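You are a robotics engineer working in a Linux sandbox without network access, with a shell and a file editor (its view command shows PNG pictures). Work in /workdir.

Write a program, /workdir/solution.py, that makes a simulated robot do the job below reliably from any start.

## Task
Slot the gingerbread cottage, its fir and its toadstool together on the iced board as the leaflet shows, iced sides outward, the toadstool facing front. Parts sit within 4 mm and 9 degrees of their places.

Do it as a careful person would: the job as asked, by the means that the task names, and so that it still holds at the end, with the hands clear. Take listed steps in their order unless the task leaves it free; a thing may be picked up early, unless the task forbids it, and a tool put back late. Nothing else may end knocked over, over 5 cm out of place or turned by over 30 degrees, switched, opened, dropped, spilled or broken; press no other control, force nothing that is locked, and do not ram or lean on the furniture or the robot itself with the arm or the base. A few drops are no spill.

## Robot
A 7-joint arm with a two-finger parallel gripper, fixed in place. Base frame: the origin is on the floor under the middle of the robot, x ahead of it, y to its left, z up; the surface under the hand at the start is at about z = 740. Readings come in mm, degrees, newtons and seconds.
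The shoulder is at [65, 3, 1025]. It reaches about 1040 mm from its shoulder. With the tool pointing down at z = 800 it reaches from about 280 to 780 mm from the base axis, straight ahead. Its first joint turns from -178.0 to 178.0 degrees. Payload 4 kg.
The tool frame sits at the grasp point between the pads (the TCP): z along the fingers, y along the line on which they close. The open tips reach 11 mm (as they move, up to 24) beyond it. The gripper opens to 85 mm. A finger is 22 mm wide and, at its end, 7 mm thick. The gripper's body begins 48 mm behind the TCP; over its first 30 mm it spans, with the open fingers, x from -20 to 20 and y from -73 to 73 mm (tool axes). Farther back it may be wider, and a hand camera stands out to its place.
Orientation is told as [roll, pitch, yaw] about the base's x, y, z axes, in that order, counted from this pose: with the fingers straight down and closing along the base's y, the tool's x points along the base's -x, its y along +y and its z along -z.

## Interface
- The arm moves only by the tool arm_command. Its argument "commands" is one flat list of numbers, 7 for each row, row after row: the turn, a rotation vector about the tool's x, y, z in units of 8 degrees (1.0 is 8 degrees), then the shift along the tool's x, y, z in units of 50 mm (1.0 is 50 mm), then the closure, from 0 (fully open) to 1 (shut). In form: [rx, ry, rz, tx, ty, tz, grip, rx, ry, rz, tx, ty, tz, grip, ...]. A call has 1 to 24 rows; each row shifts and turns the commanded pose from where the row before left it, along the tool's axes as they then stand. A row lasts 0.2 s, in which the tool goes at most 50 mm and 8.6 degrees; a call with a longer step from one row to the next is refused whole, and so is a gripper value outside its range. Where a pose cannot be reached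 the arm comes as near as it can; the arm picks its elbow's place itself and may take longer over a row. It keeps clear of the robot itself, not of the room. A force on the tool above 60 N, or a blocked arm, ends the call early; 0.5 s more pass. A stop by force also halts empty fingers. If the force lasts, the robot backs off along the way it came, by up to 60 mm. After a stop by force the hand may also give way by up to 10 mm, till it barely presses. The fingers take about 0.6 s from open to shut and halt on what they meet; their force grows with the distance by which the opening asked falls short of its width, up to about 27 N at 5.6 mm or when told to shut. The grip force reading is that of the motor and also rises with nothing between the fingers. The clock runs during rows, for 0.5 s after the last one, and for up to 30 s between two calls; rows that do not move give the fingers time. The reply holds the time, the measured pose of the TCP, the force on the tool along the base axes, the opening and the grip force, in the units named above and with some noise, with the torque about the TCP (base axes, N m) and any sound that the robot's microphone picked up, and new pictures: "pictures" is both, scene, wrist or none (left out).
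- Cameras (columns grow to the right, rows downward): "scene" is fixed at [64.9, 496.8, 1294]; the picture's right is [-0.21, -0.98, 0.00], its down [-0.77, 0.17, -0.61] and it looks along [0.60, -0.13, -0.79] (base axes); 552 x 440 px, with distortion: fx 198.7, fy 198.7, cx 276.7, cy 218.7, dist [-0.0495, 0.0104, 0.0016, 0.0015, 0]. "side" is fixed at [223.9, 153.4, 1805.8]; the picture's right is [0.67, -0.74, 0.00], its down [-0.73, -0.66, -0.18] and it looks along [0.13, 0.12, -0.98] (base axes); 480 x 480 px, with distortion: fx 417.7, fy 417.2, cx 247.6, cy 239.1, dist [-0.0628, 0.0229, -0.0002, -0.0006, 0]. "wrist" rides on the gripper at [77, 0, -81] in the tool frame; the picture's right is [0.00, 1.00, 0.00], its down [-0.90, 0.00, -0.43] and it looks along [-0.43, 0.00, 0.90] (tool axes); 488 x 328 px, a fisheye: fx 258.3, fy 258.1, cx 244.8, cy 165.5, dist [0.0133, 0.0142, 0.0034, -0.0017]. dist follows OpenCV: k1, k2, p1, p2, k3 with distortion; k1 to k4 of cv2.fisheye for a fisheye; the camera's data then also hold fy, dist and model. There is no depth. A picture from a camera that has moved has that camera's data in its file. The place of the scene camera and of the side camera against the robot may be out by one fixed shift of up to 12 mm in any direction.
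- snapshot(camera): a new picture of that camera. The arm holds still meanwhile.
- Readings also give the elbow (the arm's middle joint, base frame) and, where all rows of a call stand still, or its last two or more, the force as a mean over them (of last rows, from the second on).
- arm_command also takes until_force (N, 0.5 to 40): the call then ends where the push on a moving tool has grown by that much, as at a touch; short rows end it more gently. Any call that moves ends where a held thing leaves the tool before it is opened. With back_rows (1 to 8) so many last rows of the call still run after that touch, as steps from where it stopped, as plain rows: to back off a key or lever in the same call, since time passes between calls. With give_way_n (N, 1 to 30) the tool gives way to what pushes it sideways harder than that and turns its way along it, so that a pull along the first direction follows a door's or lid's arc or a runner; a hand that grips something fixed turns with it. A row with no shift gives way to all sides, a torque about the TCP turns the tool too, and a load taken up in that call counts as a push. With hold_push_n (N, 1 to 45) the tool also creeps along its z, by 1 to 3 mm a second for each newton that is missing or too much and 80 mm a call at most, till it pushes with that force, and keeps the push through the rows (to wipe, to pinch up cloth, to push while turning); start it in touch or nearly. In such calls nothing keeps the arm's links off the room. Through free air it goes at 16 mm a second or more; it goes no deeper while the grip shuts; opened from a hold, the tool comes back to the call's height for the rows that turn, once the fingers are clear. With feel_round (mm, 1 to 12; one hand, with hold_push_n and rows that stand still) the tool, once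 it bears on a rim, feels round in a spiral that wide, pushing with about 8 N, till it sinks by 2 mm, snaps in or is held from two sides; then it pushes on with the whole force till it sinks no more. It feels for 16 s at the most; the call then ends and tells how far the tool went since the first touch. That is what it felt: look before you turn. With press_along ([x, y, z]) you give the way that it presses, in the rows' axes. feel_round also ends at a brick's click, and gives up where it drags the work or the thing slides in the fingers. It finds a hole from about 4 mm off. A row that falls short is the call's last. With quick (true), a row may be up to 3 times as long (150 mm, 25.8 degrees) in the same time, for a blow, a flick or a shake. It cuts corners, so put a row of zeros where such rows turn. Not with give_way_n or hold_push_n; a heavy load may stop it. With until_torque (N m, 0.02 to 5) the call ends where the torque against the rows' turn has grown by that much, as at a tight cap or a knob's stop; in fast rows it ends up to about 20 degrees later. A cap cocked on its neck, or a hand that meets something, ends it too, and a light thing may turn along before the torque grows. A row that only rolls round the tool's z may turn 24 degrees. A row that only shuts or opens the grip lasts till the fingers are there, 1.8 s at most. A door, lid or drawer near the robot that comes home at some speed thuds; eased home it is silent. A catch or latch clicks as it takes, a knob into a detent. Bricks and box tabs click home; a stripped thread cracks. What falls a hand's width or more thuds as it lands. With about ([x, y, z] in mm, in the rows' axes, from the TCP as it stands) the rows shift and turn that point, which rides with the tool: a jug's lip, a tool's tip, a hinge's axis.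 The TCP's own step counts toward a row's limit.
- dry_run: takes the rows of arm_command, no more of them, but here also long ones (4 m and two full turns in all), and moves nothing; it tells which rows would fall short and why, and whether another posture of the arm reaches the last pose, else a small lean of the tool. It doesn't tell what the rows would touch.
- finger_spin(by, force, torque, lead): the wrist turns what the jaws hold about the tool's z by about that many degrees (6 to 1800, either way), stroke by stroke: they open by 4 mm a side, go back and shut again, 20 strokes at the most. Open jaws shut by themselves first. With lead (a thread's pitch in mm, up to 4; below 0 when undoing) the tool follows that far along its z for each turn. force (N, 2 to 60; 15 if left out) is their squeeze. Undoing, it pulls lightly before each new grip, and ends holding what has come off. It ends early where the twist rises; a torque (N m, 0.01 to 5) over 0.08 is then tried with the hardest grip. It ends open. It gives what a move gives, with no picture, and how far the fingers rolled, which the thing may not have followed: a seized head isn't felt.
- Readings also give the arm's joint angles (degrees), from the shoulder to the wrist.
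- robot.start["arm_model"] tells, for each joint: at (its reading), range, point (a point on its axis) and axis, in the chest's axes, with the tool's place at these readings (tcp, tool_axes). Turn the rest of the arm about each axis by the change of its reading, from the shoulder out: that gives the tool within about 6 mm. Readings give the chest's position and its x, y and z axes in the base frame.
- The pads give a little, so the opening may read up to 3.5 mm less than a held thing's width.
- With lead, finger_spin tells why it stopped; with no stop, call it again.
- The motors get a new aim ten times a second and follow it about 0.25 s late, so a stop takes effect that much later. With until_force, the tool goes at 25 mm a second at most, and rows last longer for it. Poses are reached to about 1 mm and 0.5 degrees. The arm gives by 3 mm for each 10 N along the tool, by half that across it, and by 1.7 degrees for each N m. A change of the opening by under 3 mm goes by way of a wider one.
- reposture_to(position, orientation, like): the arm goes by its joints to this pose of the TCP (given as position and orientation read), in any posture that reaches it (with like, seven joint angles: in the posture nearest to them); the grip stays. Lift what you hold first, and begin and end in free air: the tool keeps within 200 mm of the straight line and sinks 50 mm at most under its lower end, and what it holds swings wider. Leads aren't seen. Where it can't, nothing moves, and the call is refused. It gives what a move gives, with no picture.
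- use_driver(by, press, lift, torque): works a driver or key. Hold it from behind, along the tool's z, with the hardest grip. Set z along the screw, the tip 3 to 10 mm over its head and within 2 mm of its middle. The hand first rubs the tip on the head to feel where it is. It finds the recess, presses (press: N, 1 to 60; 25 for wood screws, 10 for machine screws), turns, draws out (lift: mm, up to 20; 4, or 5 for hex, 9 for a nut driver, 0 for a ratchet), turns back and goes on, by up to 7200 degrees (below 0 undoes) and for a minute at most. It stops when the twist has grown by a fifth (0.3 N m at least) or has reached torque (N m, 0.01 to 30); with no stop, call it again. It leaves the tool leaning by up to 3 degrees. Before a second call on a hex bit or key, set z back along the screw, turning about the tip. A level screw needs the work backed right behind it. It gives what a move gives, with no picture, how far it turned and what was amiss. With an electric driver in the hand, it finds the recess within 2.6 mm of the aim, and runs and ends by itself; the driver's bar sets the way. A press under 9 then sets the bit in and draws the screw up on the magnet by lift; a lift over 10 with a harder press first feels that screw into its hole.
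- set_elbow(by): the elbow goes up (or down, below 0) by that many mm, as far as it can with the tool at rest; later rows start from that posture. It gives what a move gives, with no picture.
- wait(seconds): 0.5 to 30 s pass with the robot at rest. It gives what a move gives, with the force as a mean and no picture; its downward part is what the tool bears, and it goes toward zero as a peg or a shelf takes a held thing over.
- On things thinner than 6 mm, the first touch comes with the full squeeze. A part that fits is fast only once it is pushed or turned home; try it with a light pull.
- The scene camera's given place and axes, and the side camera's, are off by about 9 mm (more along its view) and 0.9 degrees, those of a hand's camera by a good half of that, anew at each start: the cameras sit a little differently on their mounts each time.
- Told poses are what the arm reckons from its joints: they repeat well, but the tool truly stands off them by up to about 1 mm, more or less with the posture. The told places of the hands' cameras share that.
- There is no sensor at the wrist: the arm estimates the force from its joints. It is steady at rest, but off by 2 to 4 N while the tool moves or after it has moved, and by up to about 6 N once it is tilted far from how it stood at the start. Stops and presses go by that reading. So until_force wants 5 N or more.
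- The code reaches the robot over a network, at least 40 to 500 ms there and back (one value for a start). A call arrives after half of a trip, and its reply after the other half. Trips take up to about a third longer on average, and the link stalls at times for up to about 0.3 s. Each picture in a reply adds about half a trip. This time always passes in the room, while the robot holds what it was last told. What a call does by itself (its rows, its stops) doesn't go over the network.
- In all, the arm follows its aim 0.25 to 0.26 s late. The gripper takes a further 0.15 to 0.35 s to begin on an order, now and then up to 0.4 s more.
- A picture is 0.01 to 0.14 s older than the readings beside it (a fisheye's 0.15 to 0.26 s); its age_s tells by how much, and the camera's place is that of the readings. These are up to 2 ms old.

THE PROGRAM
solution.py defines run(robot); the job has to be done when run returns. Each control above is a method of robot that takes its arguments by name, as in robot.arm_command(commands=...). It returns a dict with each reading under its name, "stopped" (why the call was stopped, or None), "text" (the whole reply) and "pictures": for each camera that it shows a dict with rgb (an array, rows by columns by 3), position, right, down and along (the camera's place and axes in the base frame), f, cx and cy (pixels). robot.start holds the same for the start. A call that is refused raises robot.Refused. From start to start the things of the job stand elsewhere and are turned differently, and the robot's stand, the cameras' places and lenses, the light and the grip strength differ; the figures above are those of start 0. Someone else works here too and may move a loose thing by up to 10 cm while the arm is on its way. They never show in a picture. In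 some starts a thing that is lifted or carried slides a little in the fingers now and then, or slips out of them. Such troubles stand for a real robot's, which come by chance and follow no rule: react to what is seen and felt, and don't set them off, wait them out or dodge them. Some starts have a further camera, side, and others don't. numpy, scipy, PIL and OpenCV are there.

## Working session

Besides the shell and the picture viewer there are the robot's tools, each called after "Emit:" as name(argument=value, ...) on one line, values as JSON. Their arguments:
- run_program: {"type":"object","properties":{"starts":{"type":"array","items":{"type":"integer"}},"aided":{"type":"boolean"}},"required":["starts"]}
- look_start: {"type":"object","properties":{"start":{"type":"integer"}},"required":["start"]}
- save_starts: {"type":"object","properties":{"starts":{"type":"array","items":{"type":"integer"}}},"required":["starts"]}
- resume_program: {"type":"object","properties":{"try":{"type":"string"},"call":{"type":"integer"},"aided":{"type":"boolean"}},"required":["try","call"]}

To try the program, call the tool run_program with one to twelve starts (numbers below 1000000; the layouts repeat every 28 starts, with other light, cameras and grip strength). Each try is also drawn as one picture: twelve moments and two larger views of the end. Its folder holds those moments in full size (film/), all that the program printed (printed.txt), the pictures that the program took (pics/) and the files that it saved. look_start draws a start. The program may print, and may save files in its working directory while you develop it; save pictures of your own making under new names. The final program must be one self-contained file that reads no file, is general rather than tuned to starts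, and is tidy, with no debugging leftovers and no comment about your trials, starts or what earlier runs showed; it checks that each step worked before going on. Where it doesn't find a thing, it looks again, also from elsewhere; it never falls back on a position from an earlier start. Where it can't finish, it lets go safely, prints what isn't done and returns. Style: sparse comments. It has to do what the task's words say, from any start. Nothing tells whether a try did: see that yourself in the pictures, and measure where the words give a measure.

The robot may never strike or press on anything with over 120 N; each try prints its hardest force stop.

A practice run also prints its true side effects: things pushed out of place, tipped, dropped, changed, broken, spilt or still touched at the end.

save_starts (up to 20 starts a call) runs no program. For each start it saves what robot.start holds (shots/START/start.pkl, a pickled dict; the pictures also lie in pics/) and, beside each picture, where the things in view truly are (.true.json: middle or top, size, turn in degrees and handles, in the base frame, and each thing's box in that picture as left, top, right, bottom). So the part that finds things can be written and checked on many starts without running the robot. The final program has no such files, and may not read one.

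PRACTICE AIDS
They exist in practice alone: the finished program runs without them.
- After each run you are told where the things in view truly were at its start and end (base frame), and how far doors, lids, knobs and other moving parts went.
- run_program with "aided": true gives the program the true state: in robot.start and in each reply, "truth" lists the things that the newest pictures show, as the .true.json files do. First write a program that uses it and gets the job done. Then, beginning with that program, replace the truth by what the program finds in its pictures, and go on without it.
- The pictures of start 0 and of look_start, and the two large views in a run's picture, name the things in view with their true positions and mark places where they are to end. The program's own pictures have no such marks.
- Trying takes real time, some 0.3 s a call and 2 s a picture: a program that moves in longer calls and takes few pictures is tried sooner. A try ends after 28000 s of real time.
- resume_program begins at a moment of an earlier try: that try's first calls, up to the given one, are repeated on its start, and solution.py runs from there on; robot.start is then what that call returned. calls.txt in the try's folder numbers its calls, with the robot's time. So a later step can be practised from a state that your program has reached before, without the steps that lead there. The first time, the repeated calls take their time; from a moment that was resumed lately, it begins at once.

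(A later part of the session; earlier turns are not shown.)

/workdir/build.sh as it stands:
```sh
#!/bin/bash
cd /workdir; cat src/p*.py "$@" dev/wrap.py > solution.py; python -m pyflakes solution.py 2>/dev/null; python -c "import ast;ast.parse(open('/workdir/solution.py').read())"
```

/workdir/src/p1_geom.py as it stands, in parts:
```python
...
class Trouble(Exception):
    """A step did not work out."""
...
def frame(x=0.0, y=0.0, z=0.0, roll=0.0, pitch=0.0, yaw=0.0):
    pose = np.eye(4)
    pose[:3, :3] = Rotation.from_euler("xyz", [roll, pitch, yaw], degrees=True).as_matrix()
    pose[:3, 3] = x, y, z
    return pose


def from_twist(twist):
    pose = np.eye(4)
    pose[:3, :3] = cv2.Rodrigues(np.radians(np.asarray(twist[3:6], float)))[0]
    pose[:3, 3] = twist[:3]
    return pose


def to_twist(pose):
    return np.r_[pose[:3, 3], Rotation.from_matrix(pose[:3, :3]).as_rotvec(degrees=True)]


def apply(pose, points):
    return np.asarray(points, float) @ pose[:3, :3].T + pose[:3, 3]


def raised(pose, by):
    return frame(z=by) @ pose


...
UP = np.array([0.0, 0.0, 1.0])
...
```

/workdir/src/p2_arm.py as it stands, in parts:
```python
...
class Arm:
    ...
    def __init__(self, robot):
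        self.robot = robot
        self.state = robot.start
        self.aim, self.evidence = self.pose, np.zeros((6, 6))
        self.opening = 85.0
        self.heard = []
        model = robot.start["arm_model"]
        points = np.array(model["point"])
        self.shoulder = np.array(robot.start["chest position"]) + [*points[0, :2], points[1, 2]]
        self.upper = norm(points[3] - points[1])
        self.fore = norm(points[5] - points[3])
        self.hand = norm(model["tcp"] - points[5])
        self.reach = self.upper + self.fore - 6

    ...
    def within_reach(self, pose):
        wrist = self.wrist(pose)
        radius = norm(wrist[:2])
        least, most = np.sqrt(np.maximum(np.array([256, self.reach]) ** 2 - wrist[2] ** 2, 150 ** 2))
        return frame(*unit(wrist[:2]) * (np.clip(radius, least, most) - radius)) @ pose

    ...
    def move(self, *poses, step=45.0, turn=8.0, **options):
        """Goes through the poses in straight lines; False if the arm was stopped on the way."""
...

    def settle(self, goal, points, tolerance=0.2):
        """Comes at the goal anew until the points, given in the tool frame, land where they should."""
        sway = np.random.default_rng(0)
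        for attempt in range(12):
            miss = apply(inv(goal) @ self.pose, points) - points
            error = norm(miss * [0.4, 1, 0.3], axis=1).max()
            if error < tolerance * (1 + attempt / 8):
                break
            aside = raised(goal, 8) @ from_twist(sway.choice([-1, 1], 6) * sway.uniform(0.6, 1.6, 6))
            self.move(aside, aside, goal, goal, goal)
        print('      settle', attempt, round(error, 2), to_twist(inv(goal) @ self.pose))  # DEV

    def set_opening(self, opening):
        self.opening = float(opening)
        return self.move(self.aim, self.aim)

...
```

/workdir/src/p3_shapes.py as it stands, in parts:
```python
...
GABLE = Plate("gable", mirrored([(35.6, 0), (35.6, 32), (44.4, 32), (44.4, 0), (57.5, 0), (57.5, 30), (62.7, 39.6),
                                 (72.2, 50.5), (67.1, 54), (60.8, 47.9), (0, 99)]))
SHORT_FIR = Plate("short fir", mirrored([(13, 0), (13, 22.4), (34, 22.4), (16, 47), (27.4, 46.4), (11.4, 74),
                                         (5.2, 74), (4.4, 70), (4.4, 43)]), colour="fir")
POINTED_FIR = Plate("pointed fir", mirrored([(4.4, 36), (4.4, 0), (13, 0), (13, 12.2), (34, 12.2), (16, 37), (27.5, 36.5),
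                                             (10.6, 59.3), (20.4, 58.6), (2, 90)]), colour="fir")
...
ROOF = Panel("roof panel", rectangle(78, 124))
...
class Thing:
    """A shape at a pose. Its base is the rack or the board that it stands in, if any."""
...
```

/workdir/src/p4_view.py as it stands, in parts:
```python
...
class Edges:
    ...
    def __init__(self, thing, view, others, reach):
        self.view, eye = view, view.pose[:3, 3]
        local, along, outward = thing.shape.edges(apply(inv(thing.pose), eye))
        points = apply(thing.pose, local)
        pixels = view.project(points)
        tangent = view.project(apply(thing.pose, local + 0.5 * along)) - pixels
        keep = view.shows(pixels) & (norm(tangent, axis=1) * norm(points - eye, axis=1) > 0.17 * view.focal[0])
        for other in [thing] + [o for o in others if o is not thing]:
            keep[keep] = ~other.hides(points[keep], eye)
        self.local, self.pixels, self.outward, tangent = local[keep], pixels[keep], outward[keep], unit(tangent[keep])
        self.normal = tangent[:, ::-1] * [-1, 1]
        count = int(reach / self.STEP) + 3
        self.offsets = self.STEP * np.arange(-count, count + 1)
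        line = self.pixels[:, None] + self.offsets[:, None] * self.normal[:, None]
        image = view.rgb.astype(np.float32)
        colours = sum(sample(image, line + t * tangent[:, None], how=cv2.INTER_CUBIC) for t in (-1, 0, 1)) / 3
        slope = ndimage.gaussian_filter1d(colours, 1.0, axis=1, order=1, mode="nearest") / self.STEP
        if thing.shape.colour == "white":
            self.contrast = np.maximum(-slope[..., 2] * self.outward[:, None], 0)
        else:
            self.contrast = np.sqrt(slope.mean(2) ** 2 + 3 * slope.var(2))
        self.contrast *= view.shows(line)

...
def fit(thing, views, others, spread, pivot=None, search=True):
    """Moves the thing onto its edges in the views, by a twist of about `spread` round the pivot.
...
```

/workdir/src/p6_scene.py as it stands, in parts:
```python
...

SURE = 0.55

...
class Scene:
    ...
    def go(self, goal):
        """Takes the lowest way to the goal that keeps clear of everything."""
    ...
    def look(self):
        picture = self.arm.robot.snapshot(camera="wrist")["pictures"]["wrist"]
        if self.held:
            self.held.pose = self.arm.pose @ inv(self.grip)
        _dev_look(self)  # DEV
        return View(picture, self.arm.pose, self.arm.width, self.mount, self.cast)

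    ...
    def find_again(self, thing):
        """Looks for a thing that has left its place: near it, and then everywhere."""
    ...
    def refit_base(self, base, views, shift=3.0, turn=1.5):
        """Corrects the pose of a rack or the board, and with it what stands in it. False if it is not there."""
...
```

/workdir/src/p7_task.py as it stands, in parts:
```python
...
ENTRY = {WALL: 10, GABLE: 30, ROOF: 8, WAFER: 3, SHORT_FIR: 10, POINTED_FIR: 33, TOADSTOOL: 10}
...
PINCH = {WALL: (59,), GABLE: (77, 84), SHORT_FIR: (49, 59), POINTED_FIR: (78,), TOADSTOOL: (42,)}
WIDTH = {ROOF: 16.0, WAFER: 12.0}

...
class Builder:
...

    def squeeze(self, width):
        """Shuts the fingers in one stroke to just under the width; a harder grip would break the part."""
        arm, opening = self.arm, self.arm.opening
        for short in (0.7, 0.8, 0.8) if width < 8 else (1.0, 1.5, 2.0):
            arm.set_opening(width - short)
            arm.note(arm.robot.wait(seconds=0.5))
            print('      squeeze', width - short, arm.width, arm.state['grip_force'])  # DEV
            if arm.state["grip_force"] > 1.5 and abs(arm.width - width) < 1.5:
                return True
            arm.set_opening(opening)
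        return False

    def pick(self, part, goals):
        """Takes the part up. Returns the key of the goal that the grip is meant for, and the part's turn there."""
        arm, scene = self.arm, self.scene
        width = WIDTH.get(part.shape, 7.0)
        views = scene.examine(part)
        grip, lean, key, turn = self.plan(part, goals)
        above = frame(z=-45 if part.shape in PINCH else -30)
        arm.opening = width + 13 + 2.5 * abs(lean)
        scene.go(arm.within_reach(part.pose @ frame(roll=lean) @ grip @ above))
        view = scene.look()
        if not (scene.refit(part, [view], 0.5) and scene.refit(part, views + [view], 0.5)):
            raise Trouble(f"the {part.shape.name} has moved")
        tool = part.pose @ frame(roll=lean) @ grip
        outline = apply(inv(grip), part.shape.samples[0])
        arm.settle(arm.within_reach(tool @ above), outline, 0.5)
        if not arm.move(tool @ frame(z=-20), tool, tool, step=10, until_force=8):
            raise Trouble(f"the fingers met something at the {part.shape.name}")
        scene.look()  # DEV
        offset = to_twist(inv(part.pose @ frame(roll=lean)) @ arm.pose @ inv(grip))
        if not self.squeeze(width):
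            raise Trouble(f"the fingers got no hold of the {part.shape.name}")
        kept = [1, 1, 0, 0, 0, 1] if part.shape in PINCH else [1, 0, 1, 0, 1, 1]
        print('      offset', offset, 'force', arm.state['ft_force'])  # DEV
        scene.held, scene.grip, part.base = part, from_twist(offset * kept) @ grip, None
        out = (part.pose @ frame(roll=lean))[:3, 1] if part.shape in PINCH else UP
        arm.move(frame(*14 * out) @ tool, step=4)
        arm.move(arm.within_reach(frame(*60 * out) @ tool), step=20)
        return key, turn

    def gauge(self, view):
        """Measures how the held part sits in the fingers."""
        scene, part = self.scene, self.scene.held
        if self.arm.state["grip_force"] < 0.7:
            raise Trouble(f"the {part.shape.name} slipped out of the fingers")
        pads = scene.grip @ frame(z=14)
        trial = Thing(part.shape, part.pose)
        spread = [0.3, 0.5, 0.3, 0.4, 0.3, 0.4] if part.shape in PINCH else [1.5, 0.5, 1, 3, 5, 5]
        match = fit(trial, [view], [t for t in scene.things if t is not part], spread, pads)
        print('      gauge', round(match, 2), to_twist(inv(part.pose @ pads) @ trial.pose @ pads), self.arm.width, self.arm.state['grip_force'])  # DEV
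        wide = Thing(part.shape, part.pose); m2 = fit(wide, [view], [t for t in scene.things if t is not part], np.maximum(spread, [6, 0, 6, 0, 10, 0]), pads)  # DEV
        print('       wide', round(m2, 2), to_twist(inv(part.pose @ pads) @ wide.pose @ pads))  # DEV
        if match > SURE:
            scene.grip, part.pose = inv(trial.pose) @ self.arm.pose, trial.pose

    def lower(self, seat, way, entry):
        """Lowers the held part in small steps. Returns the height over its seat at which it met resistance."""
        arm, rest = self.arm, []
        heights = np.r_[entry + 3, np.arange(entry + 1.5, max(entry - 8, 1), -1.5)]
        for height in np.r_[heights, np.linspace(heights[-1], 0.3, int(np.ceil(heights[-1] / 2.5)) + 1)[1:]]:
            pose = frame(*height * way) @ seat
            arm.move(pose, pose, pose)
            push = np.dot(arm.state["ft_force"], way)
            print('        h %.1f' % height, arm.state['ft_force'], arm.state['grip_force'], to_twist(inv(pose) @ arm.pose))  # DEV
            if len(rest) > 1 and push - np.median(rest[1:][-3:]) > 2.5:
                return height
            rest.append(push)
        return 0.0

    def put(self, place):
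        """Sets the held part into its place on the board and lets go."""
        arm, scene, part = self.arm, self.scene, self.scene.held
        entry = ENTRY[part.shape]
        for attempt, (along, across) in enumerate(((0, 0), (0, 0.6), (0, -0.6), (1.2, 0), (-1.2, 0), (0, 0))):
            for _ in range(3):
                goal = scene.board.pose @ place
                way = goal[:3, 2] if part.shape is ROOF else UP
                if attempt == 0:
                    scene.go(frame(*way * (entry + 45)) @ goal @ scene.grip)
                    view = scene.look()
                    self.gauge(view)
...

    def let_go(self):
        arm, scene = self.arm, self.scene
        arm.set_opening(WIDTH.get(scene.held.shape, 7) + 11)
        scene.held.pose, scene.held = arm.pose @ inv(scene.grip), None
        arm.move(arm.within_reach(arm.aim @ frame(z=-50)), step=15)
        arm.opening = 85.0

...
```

```bash
cd /workdir && python - <<'E'
s=open('src/p2_arm.py').read()
a=s.index("    def settle("); b=s.index("    def set_opening")
s=s[:a]+'''    def settle(self, goal, points, tolerance):
        """Comes at the goal anew until the points, given in the tool frame, land where they should."""
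        for attempt in range(30):
            miss = apply(inv(goal) @ self.pose, points) - points
            if norm(miss * [0.4, 1, 0.2], axis=1).max() < tolerance * 1.07 ** attempt:
                break
            sway = self.random.choice([-1, 1], 6) * self.random.uniform(0.6, 1.4, 6)
            aside = self.within_reach(raised(goal, 7) @ from_twist(sway))
            self.move(aside, aside, goal, goal, goal)
        print('      settle', attempt, miss.min(0), miss.max(0))  # DEV

'''+s[b:]
s=s.replace("        self.heard = []\n","        self.heard = []\n        self.random = np.random.default_rng(0)\n")
open('src/p2_arm.py','w').write(s)

s=open('src/p4_view.py').read()
s=s.replace("> 0.17 * view.focal[0])","> 0.04 * view.focal[0])")
open('src/p4_view.py','w').write(s)

s=open('src/p6_scene.py').read()
s=s.replace("SURE = 0.55","SURE = 0.62")
open('src/p6_scene.py','w').write(s)

s=open('src/p7_task.py').read()
a=s.index("    def squeeze("); b=s.index("    def pick(")
s=s[:a]+'''    def squeeze(self, width):
        """Shuts the fingers in one stroke to just under the width; a harder grip would break the part."""
        arm, opening = self.arm, self.arm.opening
        for short in (0.6, 0.6, 0.65, 0.65, 0.7, 0.7, 0.75, 0.8):
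            arm.set_opening(width - short)
            force = arm.state["grip_force"]
            arm.move(arm.aim)
            print('      squeeze', width - short, arm.width, force, arm.state['grip_force'])  # DEV
            if force + arm.state["grip_force"] > 3.3 and abs(arm.width - width) < 1.6:
                return True
            arm.set_opening(opening)
        return False

'''+s[b:]
a=s.index("    def gauge("); b=s.index("    def let_go(")
s=s[:a]+'''    def gauge(self, view):
        """Measures how the held part sits in the fingers."""
        scene, part = self.scene, self.scene.held
        if self.arm.state["grip_force"] < 0.7:
            raise Trouble(f"the {part.shape.name} slipped out of the fingers")
        pads = scene.grip @ frame(z=14)
        trial = Thing(part.shape, part.pose)
        spread = [0.1, 0.5, 0.1, 0.4, 0.1, 0.4] if part.shape in PINCH else [1.5, 0.5, 1, 3, 5, 5]
        match = fit(trial, [view], [t for t in scene.things if t is not part], spread, pads)
        print('      gauge', round(match, 2), to_twist(inv(part.pose @ pads) @ trial.pose @ pads), self.arm.width, self.arm.state['grip_force'])  # DEV
        wide = Thing(part.shape, part.pose); m2 = fit(wide, [view], [t for t in scene.things if t is not part], np.maximum(spread, [6, 0, 6, 0, 10, 0]), pads)  # DEV
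        print('       wide', round(m2, 2), to_twist(inv(part.pose @ pads) @ wide.pose @ pads))  # DEV
        if match > SURE:
            scene.grip, part.pose = inv(trial.pose) @ self.arm.pose, trial.pose

    def lower(self, seat, way, entry):
        """Lowers the held part in small steps. Returns the height over its seat at which it met resistance."""
        arm, pushes = self.arm, []
        heights = np.arange(entry + 2, max(entry - 8, 1), -1.5)
        for height in np.r_[heights, np.linspace(heights[-1], 0.5, int(np.ceil(heights[-1] / 2.5)) + 1)[1:]]:
            pose = frame(*height * way) @ seat
            arm.move(pose, pose, pose)
            pushes.append(np.dot(arm.state["ft_force"], way))
            print('        h %.1f' % height, arm.state['ft_force'], arm.state['grip_force'], to_twist(inv(pose) @ arm.pose))  # DEV
            if len(pushes) > 3 and min(pushes[-2:]) - np.mean(pushes[:2]) > 1.5:
                return height
        return 0.0

    def put(self, place):
        """Sets the held part into its place on the board and lets go."""
        arm, scene, part = self.arm, self.scene, self.scene.held
        entry, standing = ENTRY[part.shape], part.shape in PINCH
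        outline = part.shape.samples[0]
        for along, across in ((0, 0), (0, 0), (0, 0.5), (0, -0.5), (1.2, 0), (-1.2, 0)):
            for _ in range(3):
                goal = scene.board.pose @ place
                way = goal[:3, 2] if part.shape is ROOF else UP
                scene.go(frame(*way * (entry + 45)) @ goal @ frame(z=standing * ASIDE.get(part.shape, -25)) @ scene.grip)
                view = scene.look()
                self.gauge(view)
                if scene.refit_base(scene.board, [view]):
                    break
                scene.find_again(scene.board)
            goal = scene.board.pose @ place
            over = frame(*way * (entry + 3.5))
            arm.move(frame(*way * (entry + 45)) @ goal @ scene.grip, *[over @ goal @ scene.grip] * 3, step=12)
            scene.refit_base(scene.board, [scene.look()], 1.5, 0.7)
            nudge = frame(along, 0, across) if standing else frame(x=-0.8 * (part.shape is ROOF))
            seat = scene.board.pose @ place @ nudge @ scene.grip
            arm.settle(over @ seat, apply(inv(scene.grip), outline[outline[:, 1] < 1]), 0.17 if standing else 0.4)
            left = self.lower(seat, way, entry)
            scene.look()  # DEV
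            if left < 2.5:
                break
            print('   BLOCKED', left)  # DEV
            arm.move(frame(*way * (entry + 45)) @ seat, step=12)
        else:
            raise Trouble(f"the {part.shape.name} does not go into its place")
        self.let_go()
        part.pose, part.base = scene.board.pose @ place, scene.board

'''+s[b:]
s=s.replace("WIDTH = {ROOF","ASIDE = {GABLE: 32, SHORT_FIR: 25, POINTED_FIR: -20}\nWIDTH = {ROOF")
open('src/p7_task.py','w').write(s)
E
./build.sh
```

```text
(no output)
```

Emit:
run_program(starts=[0,6,8,9])

```text
start 0: the program ran to its end; ended at 514 s after 335 calls; force stops 0; side effects: gb roof broken; picture: runs/016_start0/film.png
truly, at the start (base frame, mm): iced cottage board middle [338.0, 379.0, 748.0], turned 125.0 degrees; gingerbread wall middle [61.0, 431.0, 785.0], turned -37.0 degrees; gingerbread gable middle [122.0, 511.0, 799.0], turned -37.0 degrees; gingerbread roof panel middle [448.0, 199.0, 751.0], turned -36.0 degrees; gingerbread wall middle [91.0, 471.0, 785.0], turned -37.0 degrees; gingerbread gable middle [152.0, 551.0, 799.0], turned -37.0 degrees; gingerbread roof panel middle [569.0, 288.0, 751.0], turned -41.0 degrees; wafer roll middle [560.0, 80.0, 746.0], turned 67.0 degrees; toadstool biscuit middle [682.0, 96.0, 779.0], turned -61.0 degrees; short fir biscuit middle [725.0, 121.0, 787.0], turned -61.0 degrees; pointed fir biscuit middle [769.0, 145.0, 795.0], turned -61.0 degrees; upper fountain column middle [719.0, -136.0, 779.0], turned -45.0 degrees; short biscuit rack middle [703.0, 108.0, 750.0], turned -61.0 degrees
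truly, at the end (base frame, mm): iced cottage board middle [338.0, 379.0, 748.0], turned 125.0 degrees; gingerbread wall middle [341.0, 375.0, 781.0], turned -145.0 degrees; gingerbread gable middle [397.0, 365.0, 805.0], turned 125.0 degrees; gingerbread roof panel middle [342.0, 374.0, 838.0], turned 125.0 degrees; gingerbread wall middle [387.0, 310.0, 781.0], turned 35.0 degrees; gingerbread gable middle [331.0, 320.0, 805.0], turned -55.0 degrees; gingerbread roof panel middle [-10783.0, -4419.0, -59989.0], turned -41.0 degrees; wafer roll middle [560.0, 80.0, 746.0], turned 67.0 degrees; toadstool biscuit middle [682.0, 96.0, 779.0], turned -61.0 degrees; short fir biscuit middle [725.0, 121.0, 787.0], turned -61.0 degrees; pointed fir biscuit middle [769.0, 145.0, 795.0], turned -61.0 degrees; short biscuit rack middle [703.0, 108.0, 750.0], turned -61.0 degrees; cottage leaflet middle [549.0, 563.0, 873.0], turned -45.0 degrees
EXC

start 6: the program ran to its end; ended at 844 s after 497 calls; force stops 0; side effects: none; picture: runs/016_start6/film.png
truly, at the start (base frame, mm): iced cottage board middle [503.0, 140.0, 748.0], turned 86.0 degrees; gingerbread wall middle [374.0, 484.0, 785.0], turned -89.0 degrees; gingerbread gable middle [474.0, 486.0, 799.0], turned -89.0 degrees; gingerbread roof panel middle [329.0, 36.0, 751.0], turned 15.0 degrees; gingerbread wall middle [424.0, 485.0, 785.0], turned -89.0 degrees; gingerbread gable middle [524.0, 487.0, 799.0], turned -89.0 degrees; gingerbread roof panel middle [622.0, -171.0, 751.0], turned 18.0 degrees; wafer roll middle [477.0, -85.0, 746.0], turned -167.0 degrees; toadstool biscuit middle [423.0, -169.0, 779.0], turned -101.0 degrees; short fir biscuit middle [473.0, -178.0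, 787.0], turned -101.0 degrees; pointed fir biscuit middle [522.0, -187.0, 795.0], turned -101.0 degrees; short biscuit rack middle [448.0, -173.0, 750.0], turned -101.0 degrees; cottage leaflet middle [736.0, 210.0, 873.0], turned -90.0 degrees
truly, at the end (base frame, mm): iced cottage board middle [503.0, 140.0, 748.0], turned 86.0 degrees; gingerbread wall middle [503.0, 135.0, 781.0], turned 176.0 degrees; gingerbread gable middle [460.0, 98.0, 805.0], turned -94.0 degrees; gingerbread roof panel middle [497.0, 57.0, 838.0], turned 86.0 degrees; gingerbread wall middle [498.0, 55.0, 781.0], turned -4.0 degrees; gingerbread gable middle [540.0, 93.0, 805.0], turned 86.0 degrees; gingerbread roof panel middle [503.0, 133.0, 838.0], turned 86.0 degrees; wafer roll middle [500.0, 95.0, 863.0], turned 176.0 degrees; toadstool biscuit middle [558.0, 222.0, 775.0], turned 86.0 degrees; short fir biscuit middle [474.0, 228.0, 783.0], turned -93.0 degrees; pointed fir biscuit middle [473.0, 229.0, 801.0], turned 176.0 degrees; cottage leaflet middle [736.0, 210.0, 873.0], turned -90.0 degrees; long biscuit rack middle [449.0, 485.0, 750.0], turned -89.0 degrees; short biscuit rack middle [448.0, -173.0, 750.0], turned -101.0 degrees

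start 8: the program ran to its end; ended at 477 s after 271 calls; force stops 0; side effects: none; picture: runs/016_start8/film.png
truly, at the start (base frame, mm): iced cottage board middle [261.0, 377.0, 748.0], turned -44.0 degrees; gingerbread wall middle [33.0, 463.0, 785.0], turned -36.0 degrees; gingerbread gable middle [91.0, 544.0, 799.0], turned -36.0 degrees; gingerbread roof panel middle [364.0, 187.0, 751.0], turned -41.0 degrees; gingerbread wall middle [62.0, 504.0, 785.0], turned -36.0 degrees; gingerbread gable middle [120.0, 585.0, 799.0], turned -36.0 degrees; gingerbread roof panel middle [591.0, 346.0, 751.0], turned 129.0 degrees; wafer roll middle [528.0, 39.0, 746.0], turned 174.0 degrees; toadstool biscuit middle [592.0, 162.0, 779.0], turned -56.0 degrees; short fir biscuit middle [633.0, 190.0, 787.0], turned -56.0 degrees; pointed fir biscuit middle [675.0, 218.0, 795.0], turned -56.0 degrees; cottage leaflet middle [444.0, 635.0, 873.0], turned -46.0 degrees; long biscuit rack middle [77.0, 524.0, 750.0], turned -36.0 degrees; short biscuit rack middle [613.0, 176.0, 750.0], turned -56.0 degrees
truly, at the end (base frame, mm): iced cottage board middle [261.0, 377.0, 748.0], turned -44.0 degrees; gingerbread wall middle [200.0, 436.0, 781.0], turned -134.0 degrees; gingerbread gable middle [201.0, 380.0, 805.0], turned -44.0 degrees; gingerbread roof panel middle [427.0, 218.0, 751.0], turned -44.0 degrees; gingerbread wall middle [257.0, 381.0, 781.0], turned 46.0 degrees; gingerbread gable middle [257.0, 437.0, 805.0], turned 136.0 degrees; gingerbread roof panel middle [591.0, 346.0, 751.0], turned 129.0 degrees; wafer roll middle [528.0, 39.0, 746.0], turned 174.0 degrees; toadstool biscuit middle [592.0, 162.0, 779.0], turned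 -56.0 degrees; short fir biscuit middle [633.0, 190.0, 787.0], turned -56.0 degrees; pointed fir biscuit middle [675.0, 218.0, 795.0], turned -56.0 degrees; short biscuit rack middle [613.0, 176.0, 750.0], turned -56.0 degrees; long biscuit rack middle [77.0, 524.0, 750.0], turned -36.0 degrees; upper fountain column middle [684.0, -101.0, 779.0], turned -45.0 degrees; cottage leaflet middle [444.0, 635.0, 873.0], turned -46.0 degrees
EXC

start 9: the program ran to its end; ended at 839 s after 530 calls; force stops 0; side effects: none; picture: runs/016_start9/film.png
truly, at the start (base frame, mm): iced cottage board middle [242.0, 418.0, 748.0], turned -61.0 degrees; gingerbread wall middle [56.0, 604.0, 785.0], turned -45.0 degrees; gingerbread gable middle [127.0, 675.0, 799.0], turned -45.0 degrees; gingerbread roof panel middle [391.0, 215.0, 751.0], turned -77.0 degrees; gingerbread wall middle [92.0, 640.0, 785.0], turned -45.0 degrees; gingerbread gable middle [162.0, 710.0, 799.0], turned -45.0 degrees; gingerbread roof panel middle [542.0, 381.0, 751.0], turned -62.0 degrees; wafer roll middle [445.0, 67.0, 746.0], turned -179.0 degrees; toadstool biscuit middle [561.0, 149.0, 779.0], turned -59.0 degrees; short fir biscuit middle [604.0, 174.0, 787.0], turned -59.0 degrees; pointed fir biscuit middle [647.0, 200.0, 795.0], turned -59.0 degrees; cottage leaflet middle [408.0, 668.0, 873.0], turned -48.0 degrees; short biscuit rack middle [583.0, 162.0, 750.0], turned -59.0 degrees
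truly, at the end (base frame, mm): iced cottage board middle [242.0, 418.0, 748.0], turned -61.0 degrees; gingerbread wall middle [201.0, 492.0, 781.0], turned -151.0 degrees; gingerbread gable middle [186.0, 438.0, 805.0], turned -61.0 degrees; gingerbread roof panel middle [202.0, 490.0, 838.0], turned -61.0 degrees; gingerbread wall middle [240.0, 422.0, 781.0], turned 29.0 degrees; gingerbread gable middle [255.0, 476.0, 805.0], turned 119.0 degrees; gingerbread roof panel middle [239.0, 424.0, 838.0], turned 119.0 degrees; wafer roll middle [222.0, 458.0, 863.0], turned -151.0 degrees; toadstool biscuit middle [241.0, 319.0, 775.0], turned -61.0 degrees; short fir biscuit middle [315.0, 361.0, 783.0], turned 119.0 degrees; pointed fir biscuit middle [315.0, 361.0, 801.0], turned -151.0 degrees; cottage leaflet middle [408.0, 668.0, 873.0], turned -48.0 degrees; long biscuit rack middle [109.0, 657.0, 750.0], turned -45.0 degrees; short biscuit rack middle [583.0, 162.0, 750.0], turned -59.0 degrees
```

```bash
cd /workdir && for s in 0 6 8 9; do echo "--- $s"; grep -E "RESULT|BLOCKED|Trouble:|Error|!!|tight" runs/016_start$s/out.txt | tr -s ' ' | cut -c1-150; done
```

```text
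--- 0
 RESULT wall [0.18 0.3 ] [-0.18 -0.1 0.24 -0.15 0.1 -0.24]
 RESULT wall [4.24 4.05] [ 1.77 4.27 -0.08 -0.14 0.2 4.04]
 RESULT gable [1.27 0.24] [-1.03 -0.51 -0.76 0.12 -0.19 -0.09]
 BLOCKED 11.75
 RESULT gable [0.5 0.31] [-0.38 -0.38 0.05 -0.26 0.09 -0.13]
 RESULT roof panel [0.87 1.48] [-0.63 -0.57 -0.17 0.57 -1.2 -0.65]
 !! call 312 arm_command ['heard: crash'] None
 !! call 313 arm_command ['stopped in row 1: the held thing left the tool; the commanded pose is now the measured one'] stopped in row 1: the held thi
<run_path>.Trouble: the fingers got no hold of the roof panel
--- 6
 RESULT wall [0.39 0.29] [-0.32 -0.25 0.26 -0.25 0.12 -0.07]
 RESULT wall [0.39 0.26] [ 0.06 -0.37 -0.21 0.13 0.21 0.11]
 RESULT gable [0.6 0.21] [ 0.08 -0.41 -0.39 -0.01 0.18 -0.11]
 RESULT gable [0.81 0.14] [ 0.25 -0.47 0.48 0.12 -0.02 -0.09]
 RESULT roof panel [0.49 0.43] [ 0.08 0.06 -0.48 -0.24 -0.07 0.35]
 RESULT roof panel [0.39 1.07] [-0.09 -0.38 0.04 -0.24 -1. 0.29]
 RESULT wafer roll [3.82 3.08] [-1.42 3.3 -1.29 0. -2.93 -0.95]
 RESULT short fir [0.32 0.32] [-0.27 -0.31 -0.02 0.06 0.06 -0.31]
 RESULT pointed fir [1.04 0.55] [ 0.55 -0.29 1.28 -0.51 0.17 0.11]
 RESULT toadstool [0.65 1.06] [-0.03 -0.62 0.35 -1.01 0.19 -0.23]
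--- 8
 BLOCKED 4.5
 RESULT wall [0.3 0.42] [ 0.16 -0.13 0.34 -0.35 0.19 -0.14]
 RESULT wall [0.48 0.12] [ 0.11 -0.46 0.12 -0.05 -0.1 -0.03]
 RESULT gable [1.03 0.23] [-0.95 -0.33 -0.51 -0.03 0.17 -0.15]
 RESULT gable [0.57 0.2 ] [-0.08 -0.55 -0.14 0.01 0.2 -0.01]
<run_path>.Trouble: the roof panel has moved
--- 9
 RESULT wall [0.62 0.17] [-0.49 -0.01 -0.43 -0.07 0. -0.15]
 RESULT wall [0.19 0.32] [ 0.17 0.16 -0.12 0.03 -0.18 0.26]
 RESULT gable [0.69 0.15] [ 0.09 -0.11 -0.56 -0.11 0.06 -0.08]
 RESULT gable [0.52 0.16] [ 0.43 -0.04 -0.3 -0.02 -0.16 0.03]
 RESULT roof panel [0.47 0.33] [-0.18 -0.15 -0.4 -0.11 0.26 -0.17]
 RESULT roof panel [0.51 1.28] [-0.34 -0.3 0.24 0.09 -1.28 -0.04]
 RESULT wafer roll [3.78 2.55] [ 1.75 -3.06 -1.36 0. 2.34 -1.02]
 RESULT short fir [0.23 0.13] [ 0.08 -0.21 0.01 -0.11 -0.06 0.03]
 RESULT pointed fir [0.12 0.34] [ 0.06 0.12 -0.16 0.19 -0.27 0.09]
 BLOCKED 7.5
 BLOCKED 6.0
 RESULT toadstool [1.04 0.25] [ 0.81 -0.62 -0.01 -0.24 -0.07 -0.02]
```

```bash
cd /workdir; wc -l src/*.py; cat src/p1_geom.py src/p2_arm.py
```

```text
   68 src/p1_geom.py
  141 src/p2_arm.py
  148 src/p3_shapes.py
  201 src/p4_view.py
  102 src/p5_find.py
  273 src/p6_scene.py
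  214 src/p7_task.py
 1147 total
"""Slots the gingerbread cottage, its fir and its toadstool together on the iced board.

Lengths are in mm, angles in degrees, and poses are 4 x 4 matrices in the base frame.
"""
import functools
import itertools

import cv2
import numpy as np
from numpy.linalg import inv, norm
from scipy import ndimage
from scipy.optimize import least_squares
from scipy.spatial.transform import Rotation


class Trouble(Exception):
    """A step did not work out."""


# ---------------------------------------------------------------- poses

def frame(x=0.0, y=0.0, z=0.0, roll=0.0, pitch=0.0, yaw=0.0):
    pose = np.eye(4)
    pose[:3, :3] = Rotation.from_euler("xyz", [roll, pitch, yaw], degrees=True).as_matrix()
    pose[:3, 3] = x, y, z
    return pose


def from_twist(twist):
    pose = np.eye(4)
    pose[:3, :3] = cv2.Rodrigues(np.radians(np.asarray(twist[3:6], float)))[0]
    pose[:3, 3] = twist[:3]
    return pose


def to_twist(pose):
    return np.r_[pose[:3, 3], Rotation.from_matrix(pose[:3, :3]).as_rotvec(degrees=True)]


def apply(pose, points):
    return np.asarray(points, float) @ pose[:3, :3].T + pose[:3, 3]


def raised(pose, by):
    return frame(z=by) @ pose


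def unit(vectors):
    return vectors / (norm(vectors, axis=-1, keepdims=True) + 1e-12)


def heading(vector):
    return np.degrees(np.arctan2(vector[1], vector[0]))


def angle(a, b):
    return np.degrees(np.arctan2(norm(np.cross(a, b)), np.dot(a, b)))


def wrap(degrees):
    return (degrees + 180) % 360 - 180


UP = np.array([0.0, 0.0, 1.0])
DOWN = frame(pitch=180)
UPRIGHT = frame(roll=90)


# ---------------------------------------------------------------- arm

class Arm:
    """Moves the tool to absolute poses and keeps track of the commanded pose."""

    def __init__(self, robot):
        self.robot = robot
        self.state = robot.start
        self.aim, self.evidence = self.pose, np.zeros((6, 6))
        self.opening = 85.0
        self.heard = []
        self.random = np.random.default_rng(0)
        model = robot.start["arm_model"]
        points = np.array(model["point"])
        self.shoulder = np.array(robot.start["chest position"]) + [*points[0, :2], points[1, 2]]
        self.upper = norm(points[3] - points[1])
        self.fore = norm(points[5] - points[3])
        self.hand = norm(model["tcp"] - points[5])
        self.reach = self.upper + self.fore - 6

    @property
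    def pose(self):
        return frame(*self.state["position"], *self.state["orientation"]) @ DOWN

    @property
    def width(self):
        return self.state["gripper_width"]

    def wrist(self, pose):
        return pose[:3, 3] - self.hand * pose[:3, 2] - self.shoulder

    def posture(self, pose):
        """Shoulder-to-wrist span, wrist bend and hand twist with the elbow up."""
        wrist = self.wrist(pose)
        span = norm(wrist)
        cosine = (self.fore ** 2 + span ** 2 - self.upper ** 2) / (2 * self.fore * span)
        rise = np.arcsin(wrist[2] / span) - np.arccos(np.clip(cosine, -1, 1))
        forearm = pose[:3, :3].T @ np.r_[np.cos(rise) * unit(wrist[:2]), np.sin(rise)]
        return span, angle(forearm, UP), heading(forearm)

    def strain(self, pose):
        """Near 0 for an easy pose, over 100 for one beyond the joints."""
        span, bend, twist = self.posture(pose)
        twist = max(abs(twist), abs(self.polar(pose)[3]))
        beyond = np.maximum([span - self.reach, 256 - span, bend - 112, twist - 165], 0)
        near = np.maximum([(span - 700) / 30, (300 - span) / 30, (20 - bend) / 8, (twist - 110) / 30], 0)
        return 100 * beyond.any() + 5 * beyond.sum() + near @ near

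    def polar(self, pose):
        offset = pose[:3, 3] - self.shoulder
        tilt = unit(np.cross(-UP, pose[:3, 2])) * angle(-UP, pose[:3, 2])
        level = from_twist(np.r_[0, 0, 0, -tilt]) @ pose
        bearing = heading(offset)
        tilt = frame(yaw=-bearing)[:3, :3] @ tilt
        return np.r_[bearing, norm(offset[:2]), pose[2, 3], wrap(heading(level[:3, 0]) - bearing), tilt[:2]]

    def from_polar(self, bearing, radius, z, twist, tilt_x=0.0, tilt_y=0.0):
        return (frame(*self.shoulder[:2], yaw=bearing) @ from_twist([radius, 0, z, tilt_x, tilt_y, 0])
                @ frame(yaw=twist + 180) @ DOWN)

    def within_reach(self, pose):
        wrist = self.wrist(pose)
        radius = norm(wrist[:2])
        least, most = np.sqrt(np.maximum(np.array([256, self.reach]) ** 2 - wrist[2] ** 2, 150 ** 2))
        return frame(*unit(wrist[:2]) * (np.clip(radius, least, most) - radius)) @ pose

    def note(self, reply):
        self.state = reply
        self.heard += [line[6:].strip() for line in reply["text"].splitlines() if line.startswith("heard:")]

    def move(self, *poses, step=45.0, turn=8.0, **options):
        """Goes through the poses in straight lines; False if the arm was stopped on the way."""
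        rows, last = [], self.aim
        for pose in poses:
            start, twist = last, to_twist(inv(last) @ pose)
            count = int(max(1, np.ceil(norm(twist[:3]) / step), np.ceil(norm(twist[3:]) / turn)))
            for i in range(1, count + 1):
                following = start @ from_twist(twist * i / count)
                change = to_twist(inv(last) @ following)
                rows.append(([*change[3:] / 8, *change[:3] / 50, 1 - self.opening / 85], following))
                last = following
        for first in range(0, len(rows), 24):
            batch = rows[first:first + 24]
            self.note(self.robot.arm_command(commands=[float(v) for row, _ in batch for v in row], **options))
            self.aim = batch[-1][1]
            miss = to_twist(inv(self.aim) @ self.pose)
            if (self.state["stopped"] or "now the measured" in self.state["text"]
                    or norm(miss[:3]) > 6 or norm(miss[3:]) > 3):
                self.track(0)
                return False
        self.track(0.95)
        return True

    def track(self, memory):
        """The commanded pose is not told, so it is estimated from where the moves end."""
        miss = np.r_[self.pose[:3, 3] - self.aim[:3, 3], to_twist(self.pose @ inv(self.aim))[3:]]
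        rates = np.eye(6)
        rates[:3, 3:] = np.cross(np.radians(np.eye(3)), self.aim[:3, 3]).T
        pull = rates.T * [1, 1, 1, 3, 3, 3]
        print('T', self.robot.n, miss, file=self.robot.f)  # DEV
        self.evidence = memory * self.evidence + pull @ rates
        self.aim = from_twist(np.linalg.solve(self.evidence, pull @ miss)) @ self.aim if memory else self.pose

    def route(self, goal, height):
        """Up to the height, round the base with the hand's twist unwound, and down."""
        def column(pose):
            rise = max(0.0, height - pose[2, 3])
            return [self.within_reach(raised(pose, z)) for z in np.linspace(0, rise, int(np.ceil(rise / 40)) + 1)]

        up, down = column(self.aim), column(goal)[::-1]
        a, b = self.polar(up[-1]), self.polar(down[0])
        change = b - a
        length = norm([np.radians(change[0]) * max(a[1], b[1]), change[1], change[2]])
        count = int(np.ceil(max(1, length / 42, norm([change[0] + change[3], change[4], change[5]]) / 7.5)))
        across = [self.within_reach(self.from_polar(*(a + change * i / count))) for i in range(1, count)]
        return up[1:] + across + down[:-1] + [goal]

    def settle(self, goal, points, tolerance):
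        """Comes at the goal anew until the points, given in the tool frame, land where they should."""
        for attempt in range(30):
            miss = apply(inv(goal) @ self.pose, points) - points
            if norm(miss * [0.4, 1, 0.2], axis=1).max() < tolerance * 1.07 ** attempt:
                break
            sway = self.random.choice([-1, 1], 6) * self.random.uniform(0.6, 1.4, 6)
            aside = self.within_reach(raised(goal, 7) @ from_twist(sway))
            self.move(aside, aside, goal, goal, goal)
        print('      settle', attempt, miss.min(0), miss.max(0))  # DEV

    def set_opening(self, opening):
        self.opening = float(opening)
        return self.move(self.aim, self.aim)

    def straighten(self, pose):
        """Goes to a pose in free air with the elbow straight up."""
        bearing, _, _, twist = self.polar(pose)[:4]
        orientation = Rotation.from_matrix((pose @ inv(DOWN))[:3, :3]).as_euler("xyz", degrees=True)
        self.note(self.robot.reposture_to(position=pose[:3, 3].tolist(), orientation=orientation.tolist(),
                                          like=[float(bearing), 20, 0, 90, 0, 70, float(twist)]))
        self.track(0)
```

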